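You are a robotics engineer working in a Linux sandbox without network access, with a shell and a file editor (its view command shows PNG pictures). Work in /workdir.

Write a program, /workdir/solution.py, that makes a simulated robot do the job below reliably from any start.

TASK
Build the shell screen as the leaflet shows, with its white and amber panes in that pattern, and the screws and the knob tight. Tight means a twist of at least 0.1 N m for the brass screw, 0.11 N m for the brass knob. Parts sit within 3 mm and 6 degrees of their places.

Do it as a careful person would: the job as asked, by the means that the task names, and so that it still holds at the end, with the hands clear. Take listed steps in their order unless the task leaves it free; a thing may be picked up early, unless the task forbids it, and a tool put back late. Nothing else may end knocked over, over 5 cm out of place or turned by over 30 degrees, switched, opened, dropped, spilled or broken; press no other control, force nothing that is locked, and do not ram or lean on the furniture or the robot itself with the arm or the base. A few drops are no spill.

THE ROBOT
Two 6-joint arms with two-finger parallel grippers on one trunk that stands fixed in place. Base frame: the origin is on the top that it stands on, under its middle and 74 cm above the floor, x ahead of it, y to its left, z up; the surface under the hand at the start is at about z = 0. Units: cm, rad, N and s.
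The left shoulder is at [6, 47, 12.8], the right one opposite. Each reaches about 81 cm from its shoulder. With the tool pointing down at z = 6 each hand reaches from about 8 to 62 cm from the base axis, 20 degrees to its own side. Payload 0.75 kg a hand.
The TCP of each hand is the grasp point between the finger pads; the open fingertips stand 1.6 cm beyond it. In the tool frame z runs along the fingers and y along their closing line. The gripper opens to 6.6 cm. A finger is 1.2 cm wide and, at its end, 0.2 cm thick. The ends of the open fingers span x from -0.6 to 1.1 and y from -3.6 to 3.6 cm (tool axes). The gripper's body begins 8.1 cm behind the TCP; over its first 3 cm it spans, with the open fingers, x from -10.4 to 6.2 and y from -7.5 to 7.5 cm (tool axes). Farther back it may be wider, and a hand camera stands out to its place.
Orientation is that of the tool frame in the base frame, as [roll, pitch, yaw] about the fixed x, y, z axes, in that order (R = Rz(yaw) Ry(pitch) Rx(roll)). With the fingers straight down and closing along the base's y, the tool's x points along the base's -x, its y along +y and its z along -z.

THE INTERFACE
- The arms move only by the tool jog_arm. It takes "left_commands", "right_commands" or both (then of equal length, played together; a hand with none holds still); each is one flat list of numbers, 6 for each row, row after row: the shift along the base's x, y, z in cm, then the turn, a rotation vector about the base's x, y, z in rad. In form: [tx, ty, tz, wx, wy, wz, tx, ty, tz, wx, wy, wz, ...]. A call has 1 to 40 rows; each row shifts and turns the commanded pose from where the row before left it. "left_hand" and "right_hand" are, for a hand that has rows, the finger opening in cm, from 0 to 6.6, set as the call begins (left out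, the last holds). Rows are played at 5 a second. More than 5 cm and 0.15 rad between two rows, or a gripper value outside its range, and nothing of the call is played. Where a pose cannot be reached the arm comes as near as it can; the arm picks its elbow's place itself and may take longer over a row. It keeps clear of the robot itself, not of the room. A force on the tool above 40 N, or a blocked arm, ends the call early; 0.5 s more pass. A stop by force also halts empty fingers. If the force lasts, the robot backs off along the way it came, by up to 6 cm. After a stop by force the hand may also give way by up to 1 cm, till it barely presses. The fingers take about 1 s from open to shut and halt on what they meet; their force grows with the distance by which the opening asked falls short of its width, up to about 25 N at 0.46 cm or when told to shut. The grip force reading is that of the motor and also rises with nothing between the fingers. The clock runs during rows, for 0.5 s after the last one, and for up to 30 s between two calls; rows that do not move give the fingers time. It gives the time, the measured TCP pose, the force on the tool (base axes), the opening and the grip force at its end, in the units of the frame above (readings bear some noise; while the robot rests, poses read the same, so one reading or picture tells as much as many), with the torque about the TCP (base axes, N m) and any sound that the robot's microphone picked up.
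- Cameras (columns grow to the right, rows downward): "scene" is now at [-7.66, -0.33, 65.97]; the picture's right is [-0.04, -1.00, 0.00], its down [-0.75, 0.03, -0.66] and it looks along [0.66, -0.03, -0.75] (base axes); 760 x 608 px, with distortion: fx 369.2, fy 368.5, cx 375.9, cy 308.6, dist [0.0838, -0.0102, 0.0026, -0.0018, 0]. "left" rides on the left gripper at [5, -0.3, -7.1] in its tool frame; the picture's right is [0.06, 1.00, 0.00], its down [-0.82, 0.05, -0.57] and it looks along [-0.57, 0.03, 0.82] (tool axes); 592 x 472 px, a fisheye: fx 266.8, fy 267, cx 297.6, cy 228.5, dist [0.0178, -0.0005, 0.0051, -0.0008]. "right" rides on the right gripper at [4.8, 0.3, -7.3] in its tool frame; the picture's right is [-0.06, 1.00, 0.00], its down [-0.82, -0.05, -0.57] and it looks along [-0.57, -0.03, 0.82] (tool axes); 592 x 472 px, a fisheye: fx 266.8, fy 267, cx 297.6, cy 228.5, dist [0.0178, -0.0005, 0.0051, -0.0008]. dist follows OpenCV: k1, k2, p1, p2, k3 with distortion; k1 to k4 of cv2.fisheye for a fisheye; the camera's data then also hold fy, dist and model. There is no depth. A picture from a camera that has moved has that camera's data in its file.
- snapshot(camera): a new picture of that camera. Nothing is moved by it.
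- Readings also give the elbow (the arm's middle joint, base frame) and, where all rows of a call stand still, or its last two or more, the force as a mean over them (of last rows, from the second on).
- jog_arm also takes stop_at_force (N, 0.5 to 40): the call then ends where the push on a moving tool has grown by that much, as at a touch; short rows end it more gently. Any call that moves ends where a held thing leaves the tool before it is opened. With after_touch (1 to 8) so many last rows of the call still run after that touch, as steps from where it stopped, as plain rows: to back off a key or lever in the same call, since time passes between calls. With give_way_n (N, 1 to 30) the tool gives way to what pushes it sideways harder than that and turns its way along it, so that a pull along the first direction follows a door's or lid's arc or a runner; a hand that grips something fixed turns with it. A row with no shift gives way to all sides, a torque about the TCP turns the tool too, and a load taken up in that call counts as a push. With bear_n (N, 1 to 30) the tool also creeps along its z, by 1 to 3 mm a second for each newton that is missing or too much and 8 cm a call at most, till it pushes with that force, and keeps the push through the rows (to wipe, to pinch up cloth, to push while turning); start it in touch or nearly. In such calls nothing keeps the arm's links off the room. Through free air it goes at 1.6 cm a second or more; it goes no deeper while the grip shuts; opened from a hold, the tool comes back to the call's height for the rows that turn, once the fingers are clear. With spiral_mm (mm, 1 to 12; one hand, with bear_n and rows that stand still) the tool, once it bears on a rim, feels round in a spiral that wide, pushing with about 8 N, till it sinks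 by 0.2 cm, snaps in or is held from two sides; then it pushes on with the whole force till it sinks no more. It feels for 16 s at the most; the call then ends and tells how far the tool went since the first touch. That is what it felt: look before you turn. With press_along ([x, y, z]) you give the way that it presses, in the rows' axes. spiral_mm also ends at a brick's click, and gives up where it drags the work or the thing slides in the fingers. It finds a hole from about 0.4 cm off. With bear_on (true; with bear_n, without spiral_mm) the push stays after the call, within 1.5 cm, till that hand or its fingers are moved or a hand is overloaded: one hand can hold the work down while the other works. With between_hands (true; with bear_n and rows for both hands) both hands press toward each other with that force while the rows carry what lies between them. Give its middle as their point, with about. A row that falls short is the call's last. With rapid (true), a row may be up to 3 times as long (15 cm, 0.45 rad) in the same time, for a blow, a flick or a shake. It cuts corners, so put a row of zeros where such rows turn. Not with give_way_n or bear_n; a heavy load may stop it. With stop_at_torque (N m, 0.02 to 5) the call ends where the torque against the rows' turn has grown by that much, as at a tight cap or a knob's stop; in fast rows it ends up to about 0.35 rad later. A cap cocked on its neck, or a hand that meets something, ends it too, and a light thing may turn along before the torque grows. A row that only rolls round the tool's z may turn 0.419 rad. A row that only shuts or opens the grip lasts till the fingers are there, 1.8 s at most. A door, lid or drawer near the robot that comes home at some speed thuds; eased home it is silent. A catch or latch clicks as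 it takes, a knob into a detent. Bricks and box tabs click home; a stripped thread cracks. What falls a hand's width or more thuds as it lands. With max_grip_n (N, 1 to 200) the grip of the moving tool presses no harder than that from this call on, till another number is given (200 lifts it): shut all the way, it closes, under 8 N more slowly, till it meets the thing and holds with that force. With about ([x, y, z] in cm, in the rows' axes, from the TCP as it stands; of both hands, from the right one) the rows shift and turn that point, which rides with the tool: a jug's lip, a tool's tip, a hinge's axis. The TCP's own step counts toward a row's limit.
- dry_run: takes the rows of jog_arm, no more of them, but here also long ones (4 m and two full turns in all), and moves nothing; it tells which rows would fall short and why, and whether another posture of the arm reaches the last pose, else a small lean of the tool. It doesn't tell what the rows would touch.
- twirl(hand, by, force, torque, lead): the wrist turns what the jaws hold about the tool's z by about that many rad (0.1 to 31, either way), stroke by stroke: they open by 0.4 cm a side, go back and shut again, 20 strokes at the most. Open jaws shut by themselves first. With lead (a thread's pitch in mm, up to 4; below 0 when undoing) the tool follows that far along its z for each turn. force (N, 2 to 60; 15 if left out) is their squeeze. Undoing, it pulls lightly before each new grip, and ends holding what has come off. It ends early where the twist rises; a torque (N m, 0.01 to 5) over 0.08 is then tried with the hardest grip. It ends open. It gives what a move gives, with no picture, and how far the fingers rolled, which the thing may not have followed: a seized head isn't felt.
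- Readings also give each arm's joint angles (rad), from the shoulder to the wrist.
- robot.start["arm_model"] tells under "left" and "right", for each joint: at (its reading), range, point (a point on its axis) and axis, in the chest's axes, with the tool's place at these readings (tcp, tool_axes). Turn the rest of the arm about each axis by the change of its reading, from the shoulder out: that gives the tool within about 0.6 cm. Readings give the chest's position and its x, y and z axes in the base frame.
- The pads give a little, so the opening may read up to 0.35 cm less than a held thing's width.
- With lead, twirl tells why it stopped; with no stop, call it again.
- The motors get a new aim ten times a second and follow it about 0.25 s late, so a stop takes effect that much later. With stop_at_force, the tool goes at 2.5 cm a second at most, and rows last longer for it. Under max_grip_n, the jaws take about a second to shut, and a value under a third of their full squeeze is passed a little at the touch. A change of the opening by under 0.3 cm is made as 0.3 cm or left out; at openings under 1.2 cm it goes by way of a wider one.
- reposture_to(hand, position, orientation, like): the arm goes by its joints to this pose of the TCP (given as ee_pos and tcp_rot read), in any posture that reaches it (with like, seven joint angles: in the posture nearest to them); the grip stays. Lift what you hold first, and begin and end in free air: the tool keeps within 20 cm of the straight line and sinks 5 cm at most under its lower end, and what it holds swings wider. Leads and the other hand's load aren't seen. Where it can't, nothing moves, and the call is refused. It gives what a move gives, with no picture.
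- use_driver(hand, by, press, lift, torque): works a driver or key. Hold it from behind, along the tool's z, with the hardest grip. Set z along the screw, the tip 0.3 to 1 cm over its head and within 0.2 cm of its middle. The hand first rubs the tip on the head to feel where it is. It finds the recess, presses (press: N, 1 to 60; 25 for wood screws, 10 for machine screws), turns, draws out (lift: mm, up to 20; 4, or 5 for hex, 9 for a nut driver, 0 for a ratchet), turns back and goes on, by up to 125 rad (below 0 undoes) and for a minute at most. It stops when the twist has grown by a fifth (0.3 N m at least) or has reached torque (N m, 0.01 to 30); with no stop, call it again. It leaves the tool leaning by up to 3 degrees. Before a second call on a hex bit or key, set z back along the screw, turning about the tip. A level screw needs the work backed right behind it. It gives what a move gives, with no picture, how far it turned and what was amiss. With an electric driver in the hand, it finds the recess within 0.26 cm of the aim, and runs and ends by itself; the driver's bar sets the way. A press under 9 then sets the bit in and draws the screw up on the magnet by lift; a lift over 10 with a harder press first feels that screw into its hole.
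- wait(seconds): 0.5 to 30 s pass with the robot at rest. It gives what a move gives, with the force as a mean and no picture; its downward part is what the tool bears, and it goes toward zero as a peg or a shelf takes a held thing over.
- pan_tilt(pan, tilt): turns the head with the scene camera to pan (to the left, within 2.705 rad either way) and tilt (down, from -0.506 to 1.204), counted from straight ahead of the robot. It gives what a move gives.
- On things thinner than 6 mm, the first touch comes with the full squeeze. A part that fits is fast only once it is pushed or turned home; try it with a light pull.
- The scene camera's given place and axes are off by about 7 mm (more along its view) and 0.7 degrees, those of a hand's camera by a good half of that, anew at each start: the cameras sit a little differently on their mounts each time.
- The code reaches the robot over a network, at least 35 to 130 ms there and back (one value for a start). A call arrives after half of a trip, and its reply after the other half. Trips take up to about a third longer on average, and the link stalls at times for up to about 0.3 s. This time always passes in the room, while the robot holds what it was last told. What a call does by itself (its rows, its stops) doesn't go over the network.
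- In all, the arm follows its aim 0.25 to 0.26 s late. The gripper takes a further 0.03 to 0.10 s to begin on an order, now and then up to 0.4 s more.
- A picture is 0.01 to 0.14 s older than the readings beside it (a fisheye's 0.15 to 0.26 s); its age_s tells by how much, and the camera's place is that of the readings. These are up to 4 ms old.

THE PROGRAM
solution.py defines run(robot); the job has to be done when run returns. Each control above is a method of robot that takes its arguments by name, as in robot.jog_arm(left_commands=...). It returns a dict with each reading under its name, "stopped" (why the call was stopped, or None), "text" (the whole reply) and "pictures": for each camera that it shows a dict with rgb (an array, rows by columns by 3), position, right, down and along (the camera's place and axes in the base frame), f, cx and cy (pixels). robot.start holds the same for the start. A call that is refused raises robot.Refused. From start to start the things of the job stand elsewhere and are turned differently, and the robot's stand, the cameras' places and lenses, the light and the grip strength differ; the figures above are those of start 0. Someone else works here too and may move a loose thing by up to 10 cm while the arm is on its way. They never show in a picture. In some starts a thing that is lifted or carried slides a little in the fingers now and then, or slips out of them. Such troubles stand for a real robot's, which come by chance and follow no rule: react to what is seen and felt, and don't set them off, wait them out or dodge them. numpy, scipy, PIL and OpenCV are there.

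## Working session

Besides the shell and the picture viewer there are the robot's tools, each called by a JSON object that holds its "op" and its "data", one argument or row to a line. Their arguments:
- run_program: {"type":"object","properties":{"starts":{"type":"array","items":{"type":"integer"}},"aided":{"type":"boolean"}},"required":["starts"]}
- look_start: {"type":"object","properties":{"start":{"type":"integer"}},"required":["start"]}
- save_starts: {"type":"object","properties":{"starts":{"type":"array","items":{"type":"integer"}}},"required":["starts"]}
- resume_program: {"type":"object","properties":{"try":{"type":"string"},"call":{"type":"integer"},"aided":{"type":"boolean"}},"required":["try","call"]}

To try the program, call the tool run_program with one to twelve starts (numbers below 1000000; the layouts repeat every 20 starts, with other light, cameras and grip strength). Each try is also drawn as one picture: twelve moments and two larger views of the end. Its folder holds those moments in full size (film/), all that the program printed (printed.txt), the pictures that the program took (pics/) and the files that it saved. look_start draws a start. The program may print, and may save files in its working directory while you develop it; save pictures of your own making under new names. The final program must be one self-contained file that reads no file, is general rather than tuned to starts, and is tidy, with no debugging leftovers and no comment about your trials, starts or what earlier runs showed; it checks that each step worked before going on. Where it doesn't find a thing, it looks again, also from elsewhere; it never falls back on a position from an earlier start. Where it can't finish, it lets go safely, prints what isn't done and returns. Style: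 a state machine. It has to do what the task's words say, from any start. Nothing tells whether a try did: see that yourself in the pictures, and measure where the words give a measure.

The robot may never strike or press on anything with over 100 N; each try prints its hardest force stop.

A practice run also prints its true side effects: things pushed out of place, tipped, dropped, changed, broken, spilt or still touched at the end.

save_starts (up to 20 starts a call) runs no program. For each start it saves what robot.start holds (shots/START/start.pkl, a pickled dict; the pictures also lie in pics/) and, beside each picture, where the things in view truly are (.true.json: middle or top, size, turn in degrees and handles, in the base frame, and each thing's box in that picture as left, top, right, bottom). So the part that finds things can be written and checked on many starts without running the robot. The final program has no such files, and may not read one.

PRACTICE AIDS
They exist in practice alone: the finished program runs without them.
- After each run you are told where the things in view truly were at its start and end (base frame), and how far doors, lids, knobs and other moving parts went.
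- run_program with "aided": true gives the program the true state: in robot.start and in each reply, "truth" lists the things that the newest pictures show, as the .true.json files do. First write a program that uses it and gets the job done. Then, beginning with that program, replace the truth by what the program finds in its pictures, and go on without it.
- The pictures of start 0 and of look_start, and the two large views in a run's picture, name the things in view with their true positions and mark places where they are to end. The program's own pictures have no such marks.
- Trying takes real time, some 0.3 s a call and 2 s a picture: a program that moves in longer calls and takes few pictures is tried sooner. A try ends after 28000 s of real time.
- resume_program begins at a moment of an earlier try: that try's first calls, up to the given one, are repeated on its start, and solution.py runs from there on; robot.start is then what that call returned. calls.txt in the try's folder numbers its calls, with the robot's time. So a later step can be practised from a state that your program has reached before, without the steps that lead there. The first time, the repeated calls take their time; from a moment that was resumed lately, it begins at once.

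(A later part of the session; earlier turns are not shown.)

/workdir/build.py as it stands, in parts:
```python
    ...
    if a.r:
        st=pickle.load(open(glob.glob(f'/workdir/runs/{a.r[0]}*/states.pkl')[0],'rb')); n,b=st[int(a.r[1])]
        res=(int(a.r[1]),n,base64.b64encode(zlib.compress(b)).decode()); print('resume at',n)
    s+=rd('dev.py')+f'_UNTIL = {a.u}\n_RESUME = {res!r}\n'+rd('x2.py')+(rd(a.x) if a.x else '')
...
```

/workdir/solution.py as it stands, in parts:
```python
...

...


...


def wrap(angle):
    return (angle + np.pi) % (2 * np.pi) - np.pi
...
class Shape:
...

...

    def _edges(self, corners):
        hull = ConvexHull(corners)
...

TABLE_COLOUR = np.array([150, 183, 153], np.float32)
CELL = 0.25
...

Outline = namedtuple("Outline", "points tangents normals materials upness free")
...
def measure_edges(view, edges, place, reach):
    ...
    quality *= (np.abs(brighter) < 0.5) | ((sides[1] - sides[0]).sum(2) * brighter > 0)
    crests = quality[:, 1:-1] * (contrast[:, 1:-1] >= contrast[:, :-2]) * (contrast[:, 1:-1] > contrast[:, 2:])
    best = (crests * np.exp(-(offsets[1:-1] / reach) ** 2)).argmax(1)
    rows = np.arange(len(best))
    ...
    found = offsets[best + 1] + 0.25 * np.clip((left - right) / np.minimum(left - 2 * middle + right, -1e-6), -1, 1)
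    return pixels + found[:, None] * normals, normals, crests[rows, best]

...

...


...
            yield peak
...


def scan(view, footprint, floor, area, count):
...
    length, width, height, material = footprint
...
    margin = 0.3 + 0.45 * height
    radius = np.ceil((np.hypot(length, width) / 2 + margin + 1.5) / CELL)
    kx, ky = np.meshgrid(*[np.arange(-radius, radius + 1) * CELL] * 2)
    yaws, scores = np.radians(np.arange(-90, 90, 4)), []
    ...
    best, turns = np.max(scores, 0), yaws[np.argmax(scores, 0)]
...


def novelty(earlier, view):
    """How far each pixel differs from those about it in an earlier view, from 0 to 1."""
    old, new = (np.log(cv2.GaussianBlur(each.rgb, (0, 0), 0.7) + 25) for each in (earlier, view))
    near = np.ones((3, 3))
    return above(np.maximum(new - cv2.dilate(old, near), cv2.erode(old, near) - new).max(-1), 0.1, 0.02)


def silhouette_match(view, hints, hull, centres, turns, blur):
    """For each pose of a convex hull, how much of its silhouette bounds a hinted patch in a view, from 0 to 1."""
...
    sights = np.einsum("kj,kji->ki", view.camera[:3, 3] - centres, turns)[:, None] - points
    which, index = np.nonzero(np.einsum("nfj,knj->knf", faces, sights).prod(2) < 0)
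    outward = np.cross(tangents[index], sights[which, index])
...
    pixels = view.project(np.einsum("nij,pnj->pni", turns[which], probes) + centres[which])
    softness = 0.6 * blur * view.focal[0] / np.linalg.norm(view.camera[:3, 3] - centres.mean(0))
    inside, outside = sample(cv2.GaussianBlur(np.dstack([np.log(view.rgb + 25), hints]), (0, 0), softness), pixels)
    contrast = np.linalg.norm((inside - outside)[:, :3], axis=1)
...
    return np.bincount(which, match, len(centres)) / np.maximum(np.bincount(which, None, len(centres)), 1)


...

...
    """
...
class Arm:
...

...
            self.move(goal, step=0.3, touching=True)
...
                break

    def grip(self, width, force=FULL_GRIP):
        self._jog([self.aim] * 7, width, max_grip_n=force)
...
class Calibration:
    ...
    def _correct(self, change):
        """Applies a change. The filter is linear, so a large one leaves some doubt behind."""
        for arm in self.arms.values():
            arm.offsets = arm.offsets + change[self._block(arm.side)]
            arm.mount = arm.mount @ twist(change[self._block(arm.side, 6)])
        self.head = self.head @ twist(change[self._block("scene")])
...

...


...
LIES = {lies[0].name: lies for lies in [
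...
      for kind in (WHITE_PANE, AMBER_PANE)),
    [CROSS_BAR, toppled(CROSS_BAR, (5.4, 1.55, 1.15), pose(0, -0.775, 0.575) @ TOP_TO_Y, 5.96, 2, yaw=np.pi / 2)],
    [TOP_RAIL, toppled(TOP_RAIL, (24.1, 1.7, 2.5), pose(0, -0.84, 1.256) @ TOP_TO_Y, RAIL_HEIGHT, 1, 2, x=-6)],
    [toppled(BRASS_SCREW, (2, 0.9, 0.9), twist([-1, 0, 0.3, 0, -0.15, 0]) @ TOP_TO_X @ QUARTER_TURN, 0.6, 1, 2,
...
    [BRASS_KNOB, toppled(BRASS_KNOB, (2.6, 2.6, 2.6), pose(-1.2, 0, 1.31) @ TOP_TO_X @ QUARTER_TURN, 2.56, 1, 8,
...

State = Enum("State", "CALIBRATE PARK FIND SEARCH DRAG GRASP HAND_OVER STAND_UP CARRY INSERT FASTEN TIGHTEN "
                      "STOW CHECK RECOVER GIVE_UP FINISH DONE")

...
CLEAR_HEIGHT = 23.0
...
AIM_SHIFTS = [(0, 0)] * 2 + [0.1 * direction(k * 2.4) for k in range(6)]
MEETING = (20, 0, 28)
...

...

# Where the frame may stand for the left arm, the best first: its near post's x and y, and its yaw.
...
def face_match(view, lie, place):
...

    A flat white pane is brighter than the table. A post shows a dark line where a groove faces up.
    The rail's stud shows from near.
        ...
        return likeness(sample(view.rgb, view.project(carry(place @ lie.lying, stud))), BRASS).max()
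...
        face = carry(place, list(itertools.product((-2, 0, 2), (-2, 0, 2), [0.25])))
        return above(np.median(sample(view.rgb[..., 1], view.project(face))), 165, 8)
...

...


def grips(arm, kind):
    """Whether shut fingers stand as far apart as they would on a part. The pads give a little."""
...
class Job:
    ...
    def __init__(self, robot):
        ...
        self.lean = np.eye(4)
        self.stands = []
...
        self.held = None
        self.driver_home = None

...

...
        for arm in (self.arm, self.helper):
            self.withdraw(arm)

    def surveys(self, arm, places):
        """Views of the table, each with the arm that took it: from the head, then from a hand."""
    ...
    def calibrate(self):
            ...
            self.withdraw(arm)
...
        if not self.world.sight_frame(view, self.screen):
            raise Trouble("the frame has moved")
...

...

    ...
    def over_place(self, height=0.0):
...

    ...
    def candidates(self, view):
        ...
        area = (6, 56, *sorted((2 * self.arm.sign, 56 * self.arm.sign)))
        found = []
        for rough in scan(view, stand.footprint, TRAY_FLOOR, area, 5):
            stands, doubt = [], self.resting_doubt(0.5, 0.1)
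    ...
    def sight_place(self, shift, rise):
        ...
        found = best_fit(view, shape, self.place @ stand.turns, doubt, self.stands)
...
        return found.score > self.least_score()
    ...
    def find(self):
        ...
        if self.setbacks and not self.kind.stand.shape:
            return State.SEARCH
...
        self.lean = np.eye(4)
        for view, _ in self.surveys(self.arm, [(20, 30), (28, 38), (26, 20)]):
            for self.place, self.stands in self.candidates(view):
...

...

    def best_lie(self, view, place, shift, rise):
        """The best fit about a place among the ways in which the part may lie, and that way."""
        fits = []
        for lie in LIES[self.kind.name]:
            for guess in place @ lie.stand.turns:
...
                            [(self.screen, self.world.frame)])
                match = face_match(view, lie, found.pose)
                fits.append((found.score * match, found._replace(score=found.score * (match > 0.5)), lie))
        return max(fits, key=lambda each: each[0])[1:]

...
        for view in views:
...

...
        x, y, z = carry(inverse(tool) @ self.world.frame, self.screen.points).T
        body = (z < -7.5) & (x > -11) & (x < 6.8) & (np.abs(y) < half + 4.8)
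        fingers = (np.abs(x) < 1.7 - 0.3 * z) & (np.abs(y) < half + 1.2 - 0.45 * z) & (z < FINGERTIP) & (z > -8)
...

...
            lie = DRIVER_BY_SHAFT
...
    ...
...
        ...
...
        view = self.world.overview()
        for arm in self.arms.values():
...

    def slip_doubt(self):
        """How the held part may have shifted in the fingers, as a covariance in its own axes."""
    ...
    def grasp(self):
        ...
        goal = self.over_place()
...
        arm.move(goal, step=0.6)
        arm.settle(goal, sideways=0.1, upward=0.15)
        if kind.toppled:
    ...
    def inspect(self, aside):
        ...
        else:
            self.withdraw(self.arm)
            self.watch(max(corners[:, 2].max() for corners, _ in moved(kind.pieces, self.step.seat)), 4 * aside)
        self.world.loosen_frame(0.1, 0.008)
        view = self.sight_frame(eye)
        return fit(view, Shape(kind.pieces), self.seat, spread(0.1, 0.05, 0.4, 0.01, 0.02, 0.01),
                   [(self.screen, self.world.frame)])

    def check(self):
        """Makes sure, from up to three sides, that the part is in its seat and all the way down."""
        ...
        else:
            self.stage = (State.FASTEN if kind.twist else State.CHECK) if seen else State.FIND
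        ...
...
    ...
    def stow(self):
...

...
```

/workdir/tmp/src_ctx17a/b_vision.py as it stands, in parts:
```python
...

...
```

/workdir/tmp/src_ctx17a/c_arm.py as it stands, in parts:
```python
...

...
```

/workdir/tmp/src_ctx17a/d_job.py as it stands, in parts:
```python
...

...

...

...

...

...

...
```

View /workdir/tmp/a.png

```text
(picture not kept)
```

```bash
cd /workdir
python3 - <<'E'
exec(open('/workdir/tmp/sub.py').read())
# ---- base
sub(A,'''def wrap(angle):''','''def tilt_of(matrix):
    return np.arccos(min(1, abs(matrix[2, 2])))


def levelled(matrix):
    return pose(*matrix[:3, 3], heading(matrix))


def wrap(angle):''')
sub(A,'''    def _edges(self, corners):''','''    def contains(self, points):
        return np.any([(points @ planes[:, :3].T + planes[:, 3]).max(-1) < 0 for planes, _ in self.solids], 0)

    def _edges(self, corners):''')
# ---- vision
between(B,'def scan(view, footprint','    margin = 0.3 + 0.45','''def top_view(view, image, area, height):
    """A grid over an area (x0, x1, y0, y1) at a height, and what a map of the view has there."""
    x, y = np.meshgrid(np.arange(area[0], area[1], CELL), np.arange(area[2], area[3], CELL))
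    pixels = view.project(np.stack([x, y, np.full_like(x, height)], -1))
    return x, y, sample(image, pixels) * view.shows(pixels)


def peaks(x, y, values, least, apart, count):
    """The highest cells of a grid that are this far apart."""
    for _ in range(count):
        peak = np.unravel_index(values.argmax(), values.shape)
        if values[peak] > least:
            yield peak
        values = values * (np.hypot(x - x[peak], y - y[peak]) >= apart)


def scan(view, footprint, floor, area, count):
    """Poses in an area where a low block may stand, the likeliest first."""
    length, width, height, material = footprint
    x, y, plan = top_view(view, likeness(view.rgb, material), area, floor + 0.6 * height)
''')
s=open(B).read()
i=s.index("    found = []\n    while len(found) < count and best.max()")
s=s[:i]+'''    return [pose(x[peak], y[peak], floor, turns[peak])
            for peak in peaks(x, y, best, 0.15, max(length, width) / 2 + 0.5, count)]


def novelty(earlier, view):
    """How far each pixel differs from those about it in an earlier view, from 0 to 1."""
    old, new = (np.log(cv2.GaussianBlur(each.rgb, (0, 0), 0.7) + 25) for each in (earlier, view))
    near = np.ones((3, 3))
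    return above(np.maximum(new - cv2.dilate(old, near), cv2.erode(old, near) - new).max(-1), 0.1, 0.02)


def silhouette_match(view, hints, hull, centres, turns, blur):
    """For each pose of a convex hull, how much of its silhouette bounds a hinted patch in a view, from 0 to 1."""
    points, tangents, faces = (each[::len(each) // 120 + 1] for each in (hull.points, hull.tangents, hull.faces))
    sights = np.einsum("kj,kji->ki", view.camera[:3, 3] - centres, turns)[:, None] - points
    which, index = np.nonzero(np.einsum("nfj,knj->knf", faces, sights).prod(2) < 0)
    outward = np.cross(tangents[index], sights[which, index])
    outward *= np.sign((outward * faces[index].sum(1)).sum(1, keepdims=True))
    probes = points[index] + np.multiply.outer((-blur, blur), outward / np.linalg.norm(outward, axis=1)[:, None])
    pixels = view.project(np.einsum("nij,pnj->pni", turns[which], probes) + centres[which])
    softness = 0.6 * blur * view.focal[0] / np.linalg.norm(view.camera[:3, 3] - centres.mean(0))
    inside, outside = sample(cv2.GaussianBlur(np.dstack([np.log(view.rgb + 25), hints]), (0, 0), softness), pixels)
    contrast = np.linalg.norm((inside - outside)[:, :3], axis=1)
    match = np.sqrt(inside[:, 3]) * (1 - 0.25 * outside[:, 3]) * contrast / (contrast + 0.2)
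    match = np.where(view.shows(pixels[0]), match, 0.2)
    return np.bincount(which, match, len(centres)) / np.maximum(np.bincount(which, None, len(centres)), 1)


def rummage(clues, corners, spot, tilt, obstacle):
    """Where the hull of some corners rests, perhaps raised and tilted by about so much. Gives a pose and a score.

    A clue is a view with a map of hints. The first one, from afar, has the thing in line with the spot.
    The thing does not reach into the obstacle (shape, pose).
    """
    random, count = np.random.default_rng(0), 3000
    middle, half = (corners.max(0) + corners.min(0)) / 2, np.ptp(corners, axis=0) / 2
    corners, sight = corners - middle, clues[0][0].camera[:3, 3] - spot
    hull, core = Shape([(corners, NOTHING)]), 0.5 * half * slab(1, 1, -1, 1)[0]
    tilts = random.normal(0, tilt, (count, 3)) * [1, 1, 0] * random.choice([0.05, 1], (count, 1))
    turns = Rotation.from_rotvec(tilts) * Rotation.from_euler("z", random.uniform(0, 2 * np.pi, (count, 1)))
    heights = random.uniform(0, HIGHEST_FLOOR, count) - (turns.as_matrix()[:, 2] @ corners.T).min(1)
    centres = spot + np.outer((heights - spot[2]) / sight[2], sight)
    centres[:, :2] += random.normal(0, 0.5 + 0.2 * half.max(), (count, 2))
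    blurs = np.geomspace(np.clip(0.15 * half.max(), 0.25, 0.6), 0.12, 8)
    for blur, kept in zip(blurs, (100, 60, 40, 30, 20, 15, 10, 1)):
        matrices = turns.as_matrix()
        scores = np.mean([silhouette_match(view, hints, hull, centres, matrices, blur if i else max(blur, 0.4))
                          for i, (view, hints) in enumerate(clues)], 0)
        foot = centres[:, 2] + (matrices[:, 2] @ corners.T).min(1)
        sunk = obstacle[0].contains(carry(inverse(obstacle[1]), core @ matrices.transpose(0, 2, 1) + centres[:, None]))
        scores -= 0.5 * sunk.mean(1) + 0.3 * np.abs(foot - foot.clip(-0.4, HIGHEST_FLOOR))
        scores -= 0.015 * np.arccos(matrices[:, 2, 2].clip(-1, 1)) / tilt
        best = np.resize(np.argsort(-scores)[:kept], 1000)
        noise = random.normal(0, 1.3 * blur, (len(best), 6)) * random.uniform(0.2, 1, (len(best), 1))
        noise[:kept] = 0
        centres = centres[best] + turns[best].apply(noise[:, :3] * np.maximum(1, half / 3))
        turns = turns[best] * Rotation.from_rotvec(noise[:, 3:] / np.sqrt(half @ half - half ** 2))
    return twist(np.r_[centres[0], turns[0].as_rotvec()]) @ pose(*-middle), scores.max()
'''
s=s.replace("+ 1.5) / cell)","+ 1.5) / CELL)").replace("radius + 1) * cell]","radius + 1) * CELL]")
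s=s.replace("TABLE_COLOUR = np.array([150, 183, 153], np.float32)\n","TABLE_COLOUR = np.array([150, 183, 153], np.float32)\nCELL = 0.25\nHIGHEST_FLOOR = BASE_TOP + 0.5\n")
s=s.replace("    peaks = quality[:, 1:-1]","    crests = quality[:, 1:-1]").replace("best = (peaks * np.exp","best = (crests * np.exp").replace("normals, peaks[rows, best]","normals, crests[rows, best]")
open(B,'w').write(s)
# ---- arm
between(C,'    def touch_down(self):','    def grip(self, width','''    def touch_down(self, way=None):
        """Goes on in short steps, along the fingers or a given way, till something holds the tool back or for 1 cm."""
        way = self.tool[:3, 2] if way is None else np.array(way)
        for goal in [pose(*depth * way) @ self.tool for depth in (0.25, 0.5, 0.75, 1)]:
            self.move(goal, step=0.3, touching=True)
            if gap(goal, self.tool)[:3] @ way > 0.17:
                break

''')
# ---- job
sub(J,'''# The ways in which each part may lie after a fall.
LIES = {lies[0].name: lies for lies in [
    [toppled(GROOVED_POST, (15.7, 1.5, 1.5), pose(-7.85, 0, height) @ TOP_TO_X @ turn, thickness, 1, 2)
     for height, turn, thickness in ((0.8, QUARTER_TURN, 1.48), (0.74, pose(), 1.6))],
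    *([toppled(kind, (6, 6, 0.25), pose(-3, 0, 0.125) @ TOP_TO_X @ QUARTER_TURN, 6, 4)]
      for kind in (WHITE_PANE, AMBER_PANE)),
''','''def standing(kind, size, looks=1):
    """A part that is upright, but not in its stand."""
    return kind._replace(stand=Stand(Footprint(*size, kind.pieces[0][1]), turns=turns(4)[:looks]))


# The ways in which each part may lie after a fall, each of them also raised or tilted.
LIES = {lies[0].name: lies for lies in [
    [*(toppled(GROOVED_POST, (15.7, 1.5, 1.5), pose(-7.85, 0, height) @ TOP_TO_X @ turn, thickness, 1, 2)
       for height, turn, thickness in ((0.8, QUARTER_TURN, 1.48), (0.74, pose(), 1.6))),
     standing(GROOVED_POST, (1.5, 1.6, 15.7), 2)],
    *([toppled(kind, (6, 6, 0.25), pose(-3, 0, 0.125) @ TOP_TO_X @ QUARTER_TURN, 6, 4), standing(kind, (6, 0.25, 6))]
      for kind in (WHITE_PANE, AMBER_PANE)),
''')
sub(J,'''             x=-0.6, tilt=0.3)],''','''             x=-0.6, tilt=0.3), standing(BRASS_SCREW, (1.1, 1.1, 2.1))],''')
sub(J,'FIND SEARCH SWEEP GRASP','FIND SEARCH DRAG GRASP')
sub(J,'PATIENCE = 6','PATIENCE = 8')
sub(J,'''MEETING = (20, 0, 28)

# Leans of the hand about its fingertips, sideways and forwards, the slightest first.
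LEANS = sorted(itertools.product((0, -0.15, 0.15, -0.3, 0.3), (0, -0.15, 0.15, 0.3, 0.45, 0.6)), key=np.linalg.norm)
''','''MEETING = (20, 0, 28)
WHOLE_TABLE = (-2, 48, -56, 56)

# Leans of the hand about its fingertips, sideways and forwards.
LEANS = list(itertools.product((0, -0.15, 0.15, -0.3, 0.3), (0, -0.15, 0.15, 0.3, 0.45, 0.6)))
''')
sub(J,'''    A white pane is brighter than the table. A post''','''    A flat white pane is brighter than the table. A post''')
sub(J,'''    if lie.name == WHITE_PANE.name:
''','''    if lie.name == WHITE_PANE.name and lie.toppled and tilt_of(place) < 0.3:
''')
sub(J,'''def grips(arm, kind):''','''def lie_doubt(lie, shift, rise, slack):
    """The doubt about a part's place as it lies. Slack is how far its ends may be off by a turn."""
    half = np.array(lie.stand.footprint[:3]) / 2
    angles = np.minimum(slack / np.sqrt(half @ half - half ** 2), [0.08, 0.08, 0.3])
    to_middle = adjoint(pose(z=half[2]))
    return to_middle @ spread(shift, shift, rise, *angles) @ to_middle.T


def grips(arm, kind):''')
sub(J,'''        self.stands = []
        self.held = None
''','''        self.stands = []
        self.earlier = None
        self.held = None
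''')
sub(J,'''    def surveys(self, arm, places):''','''    def withdraw_both(self):
        for arm in (self.arm, self.helper):
            self.withdraw(arm)

    def surveys(self, arm, places):''')
sub(J,'''        view = self.world.overview()
        if not self.world.sight_frame(view, self.screen):''','''        view = self.earlier = self.world.overview()
        if not self.world.sight_frame(view, self.screen):''')
sub(J,'''        """The hand's pose for the grasp of the part, or that much over it."""
        return self.arm.leaning(raised(self.facing(self.place) @ self.kind.grip @ self.lean, height))''',
'''        """The hand's pose for the grasp of the part, or that much short of it."""
        return self.arm.leaning(self.facing(self.place) @ self.kind.grip @ self.lean @ pose(z=-height))''')
sub(J,'''        self.place = found.pose if self.kind.toppled else pose(*found.pose[:3, 3], heading(found.pose))''',
'''        self.place = levelled(found.pose) if self.kind is self.step.kind else found.pose''')
sub(J,'''            return State.SEARCH
        self.lean = np.eye(4)
''','''            return State.SEARCH
        if not self.setbacks:
            self.earlier = self.world.overview()
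        self.lean = np.eye(4)
''')
between(J,'    def best_lie(self','    def slip_doubt(self','''    # ----- A part that has fallen or been moved

    def best_lie(self, view, place, shift, rise):
        """The best fit about a place among the ways in which the part may lie, and that way."""
        fits = []
        for lie in LIES[self.kind.name]:
            for guess in place @ lie.stand.turns:
                found = fit(view, Shape(moved(lie.pieces, lie.lying)), guess, lie_doubt(lie, shift, rise, 0.3),
                            [(self.screen, self.world.frame)])
                match = face_match(view, lie, found.pose)
                fits.append((found.score * match, found._replace(score=found.score * (match > 0.5)), lie))
        return max(fits, key=lambda each: each[0])[1:]

    def locate(self, lie, spot, clue, views):
        """How well the part fits near a spot in one way of lying, that way, and its place. Round parts lie level."""
        pieces, screen = moved(lie.pieces, lie.lying), (self.screen, self.world.frame)
        length, width, height, material = lie.stand.footprint
        bounds = slab(length / 2 + 0.3, width / 2 + 0.3, 0, height + 0.1)[0]
        corners = np.concatenate([each for each, _ in pieces]).clip(bounds[0], bounds[-1])
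        clues = [clue, *((view, likeness(view.rgb, material)) for view in views)]
        place, score = rummage(clues, corners, spot, 0.1 if lie.twist else 0.45, screen)
        doubt = lie_doubt(lie, 0.25, 0.25, 0.3)
        for view in views:
            found = fit(view, Shape(pieces), place, doubt, [screen])
            place, doubt, score = found.pose, found.covariance + 4 * VIEW_MISMATCH, score + found.score / len(views)
        return score, lie, place

    def has_room(self, tool, half):
        """Whether the hand, opened by half to each side, reaches a pose and stays clear of the screen."""
        x, y, z = carry(inverse(tool) @ self.world.frame, self.screen.points).T
        body = (z < -7.5) & (x > -11) & (x < 6.8) & (np.abs(y) < half + 4.8)
        fingers = (np.abs(x) < 1.7 - 0.3 * z) & (np.abs(y) < half + 1.2 - 0.45 * z) & (z < FINGERTIP) & (z > -8)
        return not (body | fingers).any() and self.arm.chain.reaches(tool)

    def plan_grasp(self, lie, place):
        """Takes a lie and a place for the part's. Chooses the straightest grasp with room, and tells if there is one."""
        if lie is SCREWDRIVER and self.kind.side == "left":
            lie = DRIVER_BY_SHAFT
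        if lie.twist or (not lie.toppled and tilt_of(place) < 0.12):
            place = levelled(place)
        self.kind = lie._replace(side=self.kind.side, stand=Stand(lie.stand.footprint), symmetry=1)
        self.place, self.stands = place, []
        half, plans = self.opening(2) / 2, []
        for turned, (sideways, forwards) in itertools.product(place @ turns(min(lie.symmetry, 8)), LEANS):
            lift = abs(sideways) * half + abs(forwards) * 0.5
            lean = FINGER_END @ twist([0, 0, -lift, sideways, -forwards, 0]) @ inverse(FINGER_END)
            tool = self.facing(turned) @ lie.grip @ lean
            roll = abs(wrap(heading(tool @ DOWNWARD) - self.arm.bearing(place)))
            if (lie.toppled or not lift) and abs(sideways) * half < 0.6 and abs(tool[2, 1]) < 0.4 and tilt_of(tool) < 1:
                cost = np.hypot(sideways, forwards) + 0.7 * tilt_of(tool) + abs(tool[2, 1]) + 0.05 * roll
                plans.append((cost, tool, turned, lean))
        for _, tool, turned, lean in sorted(plans, key=lambda plan: plan[0]):
            if self.has_room(tool, half):
                self.place, self.lean = turned, lean
                return True
        return False

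    def look_round(self, spot):
        """Three views of a spot from high up, by the hand on that side of the frame."""
        self.kind = self.kind._replace(side="left" if carry(inverse(self.world.frame), spot)[1] > 0 else "right")
        arm, middle = self.arm, pose(max(spot[0], 14), spot[1])
        self.withdraw(self.helper)
        for x, y in ((2, -7), (-7, 0), (2, 7)):
            goals = [middle @ pose(yaw=arm.bearing(middle)) @ hand(x - back, y, CLEAR_HEIGHT) for back in range(15)]
            self.travel(arm, next(filter(arm.chain.reaches, goals), arm.tool), width=WIDE_OPEN)
            yield arm.look()

    def close_in(self, spot, clue):
        """Looks at a spot from high up and from near. Gives the state that deals with the part, if it is there.

        The frame makes way for the hand, unless the part lies on it.
        """
        views = list(self.look_round(spot))
        fits = sorted((self.locate(lie, spot, clue, views) for lie in LIES[self.kind.name]), key=lambda each: -each[0])
        best, lie, place = fits[0]
        if best < 0.8:
            return None
        ways = [(lie, each @ turn) for score, lie, each in fits if score > best - 0.12 for turn in lie.stand.turns]
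        edges = carry(inverse(self.world.frame) @ place @ lie.lying, Shape(lie.pieces).points)
        on_frame = ((np.abs(edges[:, :2]) < (12.5, 5)).all(1) & (edges[:, 2] > 1.8)).any()
        if not on_frame and not any(self.plan_grasp(*way) for way in ways):
            self.berth(self.helper.side)
        if any(self.plan_grasp(*way) for way in ways):
            self.travel(self.arm, self.over_place(6), width=self.opening(3))
            found, near_lie = self.best_lie(self.arm.look(), self.place, 0.3, 0.4)
            if found.score < self.least_score() and not on_frame:
                return None
            if found.score > self.least_score() and self.plan_grasp(near_lie, found.pose):
                self.travel(self.arm, self.over_place(6), width=self.opening(3))
                return State.GRASP
        self.kind, self.place = lie._replace(side=self.kind.side), place
        return State.DRAG if (np.abs(edges[:, :2]) < (16, 8)).all(1).any() else None

    def suspects(self):
        """Spots where the part may be, each with its clue: the view and the map of hints that point there.

        First come those where the head's view has changed since the part was fetched, and its last place.
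        """
        footprint = LIES[self.kind.name][0].stand.footprint
        size = max(footprint[:3])
        self.withdraw_both()
        view = self.world.overview()
        for arm in self.arms.values():
            view.hide(carry(arm.tool, box(-12, 7, -9, 9, -40, 3)[0]))
        hints = novelty(self.earlier, view) * (0.25 + 0.75 * likeness(view.rgb, footprint.material))
        x, y, plan = top_view(view, hints, WHOLE_TABLE, 1)
        plan = cv2.GaussianBlur(plan, (0, 0), 0.2 * size / CELL)
        spots = [np.array([x[peak], y[peak], 1]) for peak in peaks(x, y, plan, 0.03, size / 2 + 2, 3)]
        for spot in spots + ([] if self.place is None else [self.place[:3, 3]]):
            yield spot, (view, cv2.dilate(hints, np.ones((3, 3))))
        for arm in self.arms.values():
            self.withdraw_both()
            for view, _ in self.surveys(arm, [(12, 20), (28, 20), (22, 36)]):
                self.hide_frame(view)
                fits = [self.best_lie(view, place, 0.5, 0.3)[0]
                        for place in scan(view, footprint, TRAY_FLOOR / 2, WHOLE_TABLE, 6)]
                for found in sorted(fits, key=lambda each: -each.score)[:3]:
                    if found.score > 0.4:
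                        yield found.pose[:3, 3], (view, likeness(view.rgb, footprint.material))

    def search(self):
        """Looks all over the table for the part."""
        self.stage = State.SEARCH
        for spot, clue in self.suspects():
            if state := self.close_in(spot, clue):
                return state
        self.stage = State.FIND
        raise Trouble(f"no {self.kind.name} is to be found")

    def drag(self):
        """Bears with shut fingers, which slant away from the screen, on the part and draws it off the frame."""
        arm, frame = self.arm, self.world.frame
        edges = carry(inverse(frame) @ self.place @ self.kind.lying, Shape(self.kind.pieces).points)
        out = edges[:, 1] * arm.sign
        x, y, z = edges[out >= min(1.2, np.median(out))].mean(0)
        y, z = max(y * arm.sign, 1.2), z + min(self.kind.stand.footprint[:3]) / 2
        slanting = twist([0, 0, 0, -0.7 * arm.sign, 0, 0]) @ DOWNWARD @ inverse(FINGER_END)
        start, outward = frame @ pose(x, y * arm.sign, z + 0.6) @ slanting, frame[:3, 1] * arm.sign
        self.travel(arm, raised(pose(*3 * outward) @ start, 4), width=0)
        arm.move(raised(start, 1), start, step=1)
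        for _ in range(int(max(2, (8.5 - y) / 1.5))):
            arm.touch_down((0, 0, -1))
            pressed = raised(arm.tool, -0.35)
            arm.move(pressed, pose(*1.5 * outward) @ pressed, step=0.5, touching=True)
        arm.move(raised(arm.tool, 4), step=1)
        raise Trouble(f"the {self.kind.name} lay where the hand has no room")

    # ----- Taking a part

''')
sub(J,'''        arm.move(raised(goal, 0.8), step=1)
        arm.move(goal, step=0.6)
        arm.settle(goal, sideways=0.1''','''        arm.move(goal @ pose(z=-0.8), step=1)
        arm.move(goal, step=0.6)
        arm.settle(goal, sideways=0.1''')
sub(J,'''        self.withdraw(self.arm)
        helper = self.helper
        self.count_step()
        if self.done == len(LEAFLET):
            return State.FINISH
        if self.arm is helper:
            self.withdraw(helper)
        return State.PARK''','''        self.withdraw_both()
        self.count_step()
        return State.PARK if self.done < len(LEAFLET) else State.FINISH''')
sub(J,'''            raise Trouble("the screwdriver is not in its place")
        self.withdraw(self.arm)''','''            raise Trouble("the screwdriver is not in its place")
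        self.withdraw_both()''')
sub(J,'''        if self.stage is State.FIND:
            self.kind = self.step.kind
        self.find_frame()
        return State.PARK''','''        if self.stage in (State.FIND, State.SEARCH):
            self.kind = self.step.kind
        self.find_frame()
        return State.SEARCH if self.stage is State.SEARCH else State.PARK''')
sub(J,'''        for arm in self.arms.values():
            self.withdraw(arm)
        return State.DONE''','''        self.withdraw_both()
        return State.DONE''')
sub(J,'''    # ----- Fetching a part''','''    # ----- Finding a part''')
E
cat tmp/sub.py; ./build.py -f; awk 'length>120' solution.py; python3 tmp/unused.py; grep -n "tilt_of\|slant_of" solution.py | head -20
```

```text
A,B,C,J='src/a_base.py','src/b_vision.py','src/c_arm.py','src/d_job.py'
def sub(f,a,b):
    s=open(f).read(); assert s.count(a)==1,(f,a,s.count(a)); open(f,'w').write(s.replace(a,b))
def between(f,a,b,new):
    s=open(f).read(); i=s.index(a); j=s.index(b,i); open(f,'w').write(s[:i]+new+s[j:])
        """Takes a lie and a place for the part's. Chooses the straightest grasp with room, and tells if there is one."""
names ['FOREARM', '_']
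attrs []
defs ['park', 'stow', 'fasten', 'tighten', '__init__', 'drag', 'grasp', 'search', 'calibrate', 'hand_over', 'give_up', 'finish', 'find', 'recover', 'stand_up', 'check']
74:def tilt_of(matrix):
1079:    if lie.name == WHITE_PANE.name and lie.toppled and tilt_of(place) < 0.3:
1105:def slant_of(held):
1447:        if lie.twist or (not lie.toppled and tilt_of(place) < 0.12):
1457:            if (lie.toppled or not lift) and abs(sideways) * half < 0.6 and abs(tool[2, 1]) < 0.4 and tilt_of(tool) < 1:
1458:                cost = np.hypot(sideways, forwards) + 0.7 * tilt_of(tool) + abs(tool[2, 1]) + 0.05 * roll
1836:            if (abs(swing) < 0.035 and slant_of(self.held) < 0.06) or swing > STEEPEST_TILT + 0.12:
1849:        if slant_of(self.held) > 0.08:
1862:            if abs(swing_of(self.held)) > 0.09 or slant_of(self.held) > 0.125:
```

```bash
cd /workdir; python3 - <<'E'
exec(open('/workdir/tmp/sub.py').read())
sub(J,'''"""Takes a lie and a place for the part's. Chooses the straightest grasp with room, and tells if there is one."""''',
'''"""Chooses the straightest grasp with room for the part in a lie at a place. Tells whether there is one."""''')
between(J,'    def close_in(self, spot, clue):','    def suspects(self):','''    def approach(self, ways, on_frame):
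        """Goes over the part if one of some ways (lie, place) leaves room. The frame makes way unless it lies on it."""
        if not on_frame and not any(self.plan_grasp(*way) for way in ways):
            self.berth(self.helper.side)
        if room := any(self.plan_grasp(*way) for way in ways):
            self.travel(self.arm, self.over_place(6), width=self.opening(3))
        return room

    def close_in(self, spot, clue):
        """Looks at a spot from high up and from near. Gives the state that deals with the part, if it is there."""
        views = list(self.look_round(spot))
        fits = sorted((self.locate(lie, spot, clue, views) for lie in LIES[self.kind.name]), key=lambda each: -each[0])
        best, lie, place = fits[0]
        if best < 0.8:
            return None
        edges = np.abs(carry(inverse(self.world.frame) @ place @ lie.lying, Shape(lie.pieces).points))
        on_frame = ((edges[:, :2] < (12.5, 5)).all(1) & (edges[:, 2] > 1.8)).any()
        ways = [(way, each @ turn) for score, way, each in fits if score > best - 0.12 for turn in way.stand.turns]
        if self.approach(ways, on_frame):
            found, way = self.best_lie(self.arm.look(), self.place, 0.3, 0.4)
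            if found.score < self.least_score() and not on_frame:
                return None
            if found.score > self.least_score() and self.approach([(way, found.pose)], on_frame):
                return State.GRASP
        self.kind, self.place = lie._replace(side=self.kind.side), place
        return State.DRAG if (edges[:, :2] < (16, 8)).all(1).any() else None

''')
sub(J,"if seen else State.FIND\n","if seen else State.SEARCH\n")
X='src/x2.py'
sub(X,'''o.side, [k.stand is o.stand for k in pool].count(True) == 0, o is job.step.kind)''','''o.side, tuple(o.stand.footprint) if o.stand.shape is None else False, o is job.step.kind, o.symmetry)
        if isinstance(o, View): return ('view',)''')
sub(X,'''            return k if o[5] else k._replace(side=o[3], stand=Stand(k.stand.footprint) if o[4] else k.stand)''',
'''            return k if o[5] else k._replace(side=o[3], symmetry=o[6] if len(o) > 6 else k.symmetry, stand=Stand(Footprint(*o[4]) if type(o[4]) is tuple else k.stand.footprint) if o[4] else k.stand)''')
sub(X,'''        _STATES[_N[0]] = (name, _state(job))''','''        _STATES[_N[0]] = (name, _state(job), getattr(job.earlier, 'n', None))''')
sub(X,'''            _N[0], name, b = _RESUME
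''','''            _N[0], name, b, pic = _RESUME
''')
sub(X,'''            _after_resume(job)
''','''            job.earlier = None
            if pic:
                n, q = _pk.loads(_b64.b64decode(pic)); keep = _N[0]; _N[0] = n
                job.earlier = View(dict(q, rgb=cv2.imdecode(np.frombuffer(q['rgb'], np.uint8), 1)), job.world.head); _N[0] = keep
            _after_resume(job)
''')
s=open('build.py').read()
s=s.replace('''; n,b=st[int(a.r[1])]
        res=(int(a.r[1]),n,base64.b64encode(zlib.compress(b)).decode()); print('resume at',n)''','''; n,b,*e=st[int(a.r[1])]
        pics=pickle.load(open(glob.glob(f'/workdir/runs/{a.r[0]}*/fits.pkl')[0],'rb'))[0]
        k=e[0] if e else max([k for k,v in st.items() if v[0]=='find' and k<=int(a.r[1])] or [-9])+1
        pic=None
        if k in pics:
            q={x:y for x,y in pics[k].items() if x in ('model','f','fy','cx','cy','dist')}; q['dist']=[float(v) for v in q['dist']]; q['rgb']=pics[k]['rgb'].tobytes()
            pic=base64.b64encode(pickle.dumps((k,q))).decode()
        res=(int(a.r[1]),n,base64.b64encode(zlib.compress(b)).decode(),pic); print('resume at',n,'earlier',k,pic and q['model'])''')
open('build.py','w').write(s)
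E
cat > tmp/loc2.py <<'E'
exec(open('/workdir/tmp/cases.py').read())
import time,types
NEG='neg' in sys.argv; args=[a for a in sys.argv[1:] if '.' not in a and a!='neg']; only=[a for a in sys.argv[1:] if '.' in a]
ims=[]
for c in get_cases(*args):
    if only and c['id'] not in only: continue
    b,a,*hs=views_of(c); kind=LEAFLET[c['step']].kind
    job=object.__new__(Job); job.kind=kind; job.done=c['step']; job.screen=screen_of(c); job.earlier=b; job.place=c['old']
    job.arms={s:types.SimpleNamespace(tool=hand(22,31*g,26,-.6*g)) for s,g in (('left',1),('right',-1))}
    job.world=types.SimpleNamespace(frame=c['frame'],overview=lambda:a); job.withdraw_both=lambda:None; job.surveys=lambda *x:[]
    t=np.array(c['truth']['centre']); eye=a.camera[:3,3]; tp=t+(1-t[2])/(eye-t)[2]*(eye-t); size=max(LIES[kind.name][0].stand.footprint[:3])
    sus=list(job.suspects()); ds=[np.linalg.norm((s-tp)[:2]) for s,_ in sus]
    k=next((i for i,d in enumerate(ds) if d<size/2+1.5),-1); spot,clue=sus[k]
    t0=time.time(); res=[job.locate(lie,spot,clue,hs) for lie in LIES[kind.name]]
    score,lie,place=max(res,key=lambda r:r[0]); ctr=carry(place,(0,0,lie.stand.footprint.height/2))
    print(c['id'],kind.name,k,len(sus),'|',' '.join(f'{r[0]:.2f}' for r in res),'err',ctr-t,'tilt %.0f'%np.degrees(tilt_of(place)),c['truth']['tilt'],'%.1fs'%(time.time()-t0))
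    blk=Shape(moved(lie.pieces,lie.lying))
    for v in hs[:2]:
        half=90 if c['step'] in (0,1,11) else 45
        im=draw(v,[(v.project(carry(place,outline(v,blk,place,spacing=1.5).points)),(255,0,255))],v.project(t),half,4,mask=False)
        ims.append(label(cv2.resize(im,(190,190),interpolation=cv2.INTER_AREA),f"{c['id']} {score:.2f}"))
save(ims,10)
E
OMP_NUM_THREADS=1 python3 tmp/loc2.py 052; ./build.py -f; wc -l solution.py; awk 'length>120' solution.py
```

```text
52.15.0 post 0 4 | 0.87 0.79 1.41 err [-0.71  0.21 -0.08] tilt 0 0 4.2s
52.15.1 post 0 4 | 0.66 0.61 0.88 err [-1.03  0.22  0.12] tilt 4 0 4.1s
52.15.2 white pane 0 4 | 1.70 1.64 err [-0.77  0.2   0.09] tilt 9 81 2.6s
52.15.3 amber pane 0 2 | 1.41 1.25 err [-1.23  0.26 -0.02] tilt 46 44 2.6s
52.15.4 white pane 0 4 | 1.57 1.58 err [-1.21  0.22  0.04] tilt 38 39 2.6s
52.15.5 amber pane 0 1 | 0.75 1.10 err [-1.16  0.23  0.91] tilt 4 0 2.6s
52.15.6 white pane 0 4 | 1.62 1.50 err [-1.26  0.02 -0.09] tilt 29 90 2.6s
52.15.7 top rail 0 1 | 1.45 1.30 err [-0.45  0.12 -0.72] tilt 0 0 2.4s
52.15.8 cross bar 0 4 | 1.06 0.84 err [-1.03  0.22 -0.1 ] tilt 16 0 2.6s
52.15.9 cross bar 0 4 | 1.54 1.52 err [-0.49  0.28 -0.02] tilt 2 0 2.7s
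52.15.10 cross bar 0 4 | 1.50 1.45 err [-0.44  0.08  0.17] tilt 5 0 2.7s
52.15.11 screw 3 4 | 1.21 0.95 err [-0.42  0.14 -0.16] tilt 3 74 1.7s
52.15.12 screw 0 4 | 0.88 1.40 err [-0.44  0.04  0.21] tilt 2 0 1.7s
52.15.13 knob 2 3 | 1.40 0.99 err [-0.39  0.06 -0.7 ] tilt 6 0 1.6s
52.19.0 post 0 3 | 1.22 1.22 1.43 err [ 0.71 -0.42  0.05] tilt 0 0 4.1s
52.19.1 post 0 4 | 1.40 1.31 0.87 err [ 0.79 -0.62 -0.06] tilt 6 84 4.2s
52.19.2 white pane 0 2 | 0.71 1.19 err [1.62 0.07 0.26] tilt 16 18 2.6s
52.19.3 amber pane 0 2 | 0.85 1.09 err [ 0.81 -0.38 -0.11] tilt 21 68 2.6s
52.19.4 white pane 0 4 | 1.13 1.27 err [ 1.12 -0.24  0.21] tilt 66 152 2.6s
52.19.5 amber pane 0 4 | 0.94 1.00 err [-0.05 -1.77  0.09] tilt 23 178 2.5s
52.19.6 white pane 0 4 | 1.53 1.50 err [ 0.69 -0.34  0.14] tilt 17 75 2.6s
52.19.7 top rail 0 4 | 1.31 0.89 err [ 0.35 -0.46 -0.54] tilt 2 0 2.3s
52.19.8 cross bar 0 4 | 0.87 0.98 err [-0.76 -1.53  0.35] tilt 22 180 2.5s
52.19.9 cross bar 0 4 | 1.31 1.50 err [ 0.36 -0.53 -0.04] tilt 1 90 2.7s
52.19.10 screw 0 4 | 0.31 0.30 err [  6.79   0.23 -14.63] tilt 1 10 1.6s
52.19.11 screw 0 2 | 0.96 1.20 err [ 0.3  -1.24 -0.62] tilt 18 79 1.7s
52.19.12 knob 0 1 | 1.36 0.94 err [ 0.23 -0.77 -0.79] tilt 8 0 1.7s
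1951 solution.py
```

```bash
cd /workdir; python3 - <<'E'
exec(open('/workdir/tmp/sub.py').read())
sub(B,"scores -= 0.015 * np.arccos(matrices[:, 2, 2].clip(-1, 1)) / tilt","scores -= 0.025 * (1 - matrices[:, 2, 2]) / tilt ** 2")
E
cat > src/x14.py <<'E'

# dev: closed loop, deliberate drops at chosen steps
def _things(name):
    key = {'screw': 'brass screw'}.get(name, name)
    return [(t['centre'], t['yaw'], t['tilt']) for t in _TRUTH.get('t', []) if key in t['name'] and not any(w in t['name'] for w in ('rack', 'holder', 'block'))]
def _drop(job, u):
    rng = np.random.default_rng(int(abs(job.robot.start['left_ee_pos'][0]) * 100) + job.done + _SEED)
    arm, kind, start = job.arm, job.kind, job.arm.tool
    hover = hand(*job.seat[:2, 3], 26.5, heading(start @ DOWNWARD)) if kind is SCREWDRIVER else job.over_seat(kind.entry + 1.6)
    top = raised(start, max(0, hover[2, 3] + 0.8 - start[2, 3]))
    shake = np.r_[0, 0, 0, rng.normal(0, 0.08, 3).clip(-.12, .12)]
    if u < 0: goal = [nudged(raised(start, (-u - 0.1) * (top[2, 3] - start[2, 3])), shake + np.r_[rng.normal(0, .2, 2), 0, 0, 0, 0])]
    else:
        end = raised(hover, 0.8)
        if kind is GROOVED_POST:
            side = job.over_seat(kind.entry + 2.4, (0, 8 * arm.sign))
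            goal = [arm.leaning(top), side, nudged(job.over_seat(kind.entry + 2.4, (0, 25 * arm.sign * (1 - u))), 1.5 * shake)]
        else:
            way = list(arm._glide(arm.leaning(top), end, 0.3))
            at = min(way, key=lambda w: abs(np.linalg.norm(gap(w, way[0])[:2]) - u * np.linalg.norm(gap(way[-1], way[0])[:2])))
            goal = [arm.leaning(top), nudged(at, shake)]
    arm.move(*map(arm.leaning, goal))
    arm.grip(min(6.6, kind.thickness + 2))
    arm.move(arm.leaning(raised(arm.tool, 2)))
    job.robot.snapshot(camera='scene')
    print('   DROPPED', job.done, kind.name, u, _things(kind.name))
    raise Trouble('dev drop')
def _hook(name):
    real = getattr(Job, name)
    def g(job):
        plan = _PLANS.get(tuple(job.robot.start.get('left_ee_pos', ())), _PLAN)
        if job.done in plan and job.kind is job.step.kind: _drop(job, plan.pop(job.done))
        return real(job)
    setattr(Job, name, g)
_hook('carry'); _hook('stand_up')
_after(Job, 'locate', lambda j, a, kw, r, n: f"LOCATE spot {a[1]} lie {[l is r[1] for l in LIES[j.kind.name]].index(True)} {r[0]:.2f} {P(r[2])} truth {_things(j.kind.name)}")
_after(Job, 'best_lie', lambda j, a, kw, r, n: f"{[l is r[1] for l in LIES[j.kind.name]].index(True)} {r[0].score:.2f} {P(r[0].pose)}")
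_after(Job, 'approach', lambda j, a, kw, r, n: f"APPROACH ways {len(a[0])} on_frame {a[1]} -> {r} {P(j.place)} lean {D(untwist(j.lean))}")
_PLANS, _PLAN, _SEED = {}, {}, 0
E
python3 - <<'E'
import pickle
for s in (3,7,15,0,9): print(s,tuple(pickle.load(open(f'/workdir/shots/{s}/start.pkl','rb'))['left_ee_pos']))
E
cat tmp/sum.sh
```

```text
3 (33.05, 12.77, 23.2)
7 (33.66, 11.12, 26.71)
15 (33.47, 11.66, 23.17)
0 (33.73, 10.97, 23.17)
9 (34.94, 6.16, 23.07)
#!/bin/bash
# sum.sh RUN : troubles, sounds, drives
for d in /workdir/runs/$1*; do echo "--- $d $(tail -1 $d/printed.txt)"; grep -nE "^[A-Z_]+:|heard|^Not done|Traceback|Error|STOP" $d/printed.txt | grep -v "torque grew" | cut -c1-170; grep -E " drive " $d/printed.txt | awk '{printf "%s:%s ", $1, $3} END {print ""}'; done
```

```bash
cd /workdir; cat src/x14.py > tmp/x14b.py; cat >> tmp/x14b.py <<'E'
_PLANS[(33.05, 12.77, 23.2)] = {0: 0.93, 2: -0.1, 4: 0.92, 5: 0.93, 9: 0.95, 11: 0.9, 12: 0.9, 17: 0.9}
_PLANS[(33.66, 11.12, 26.71)] = {1: 0.8, 3: -0.3, 6: 0.88, 8: 0.88, 10: -0.1, 13: -0.1, 14: 0.6}
_PLANS[(34.94, 6.16, 23.07)] = {0: -0.2, 1: 0.97, 2: 0.95, 7: 0.96, 8: 0.6, 11: -0.3, 13: 0.95, 17: 0.5}
E
./build.py -x ../tmp/x14b.py
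```

```text
(no output)
```

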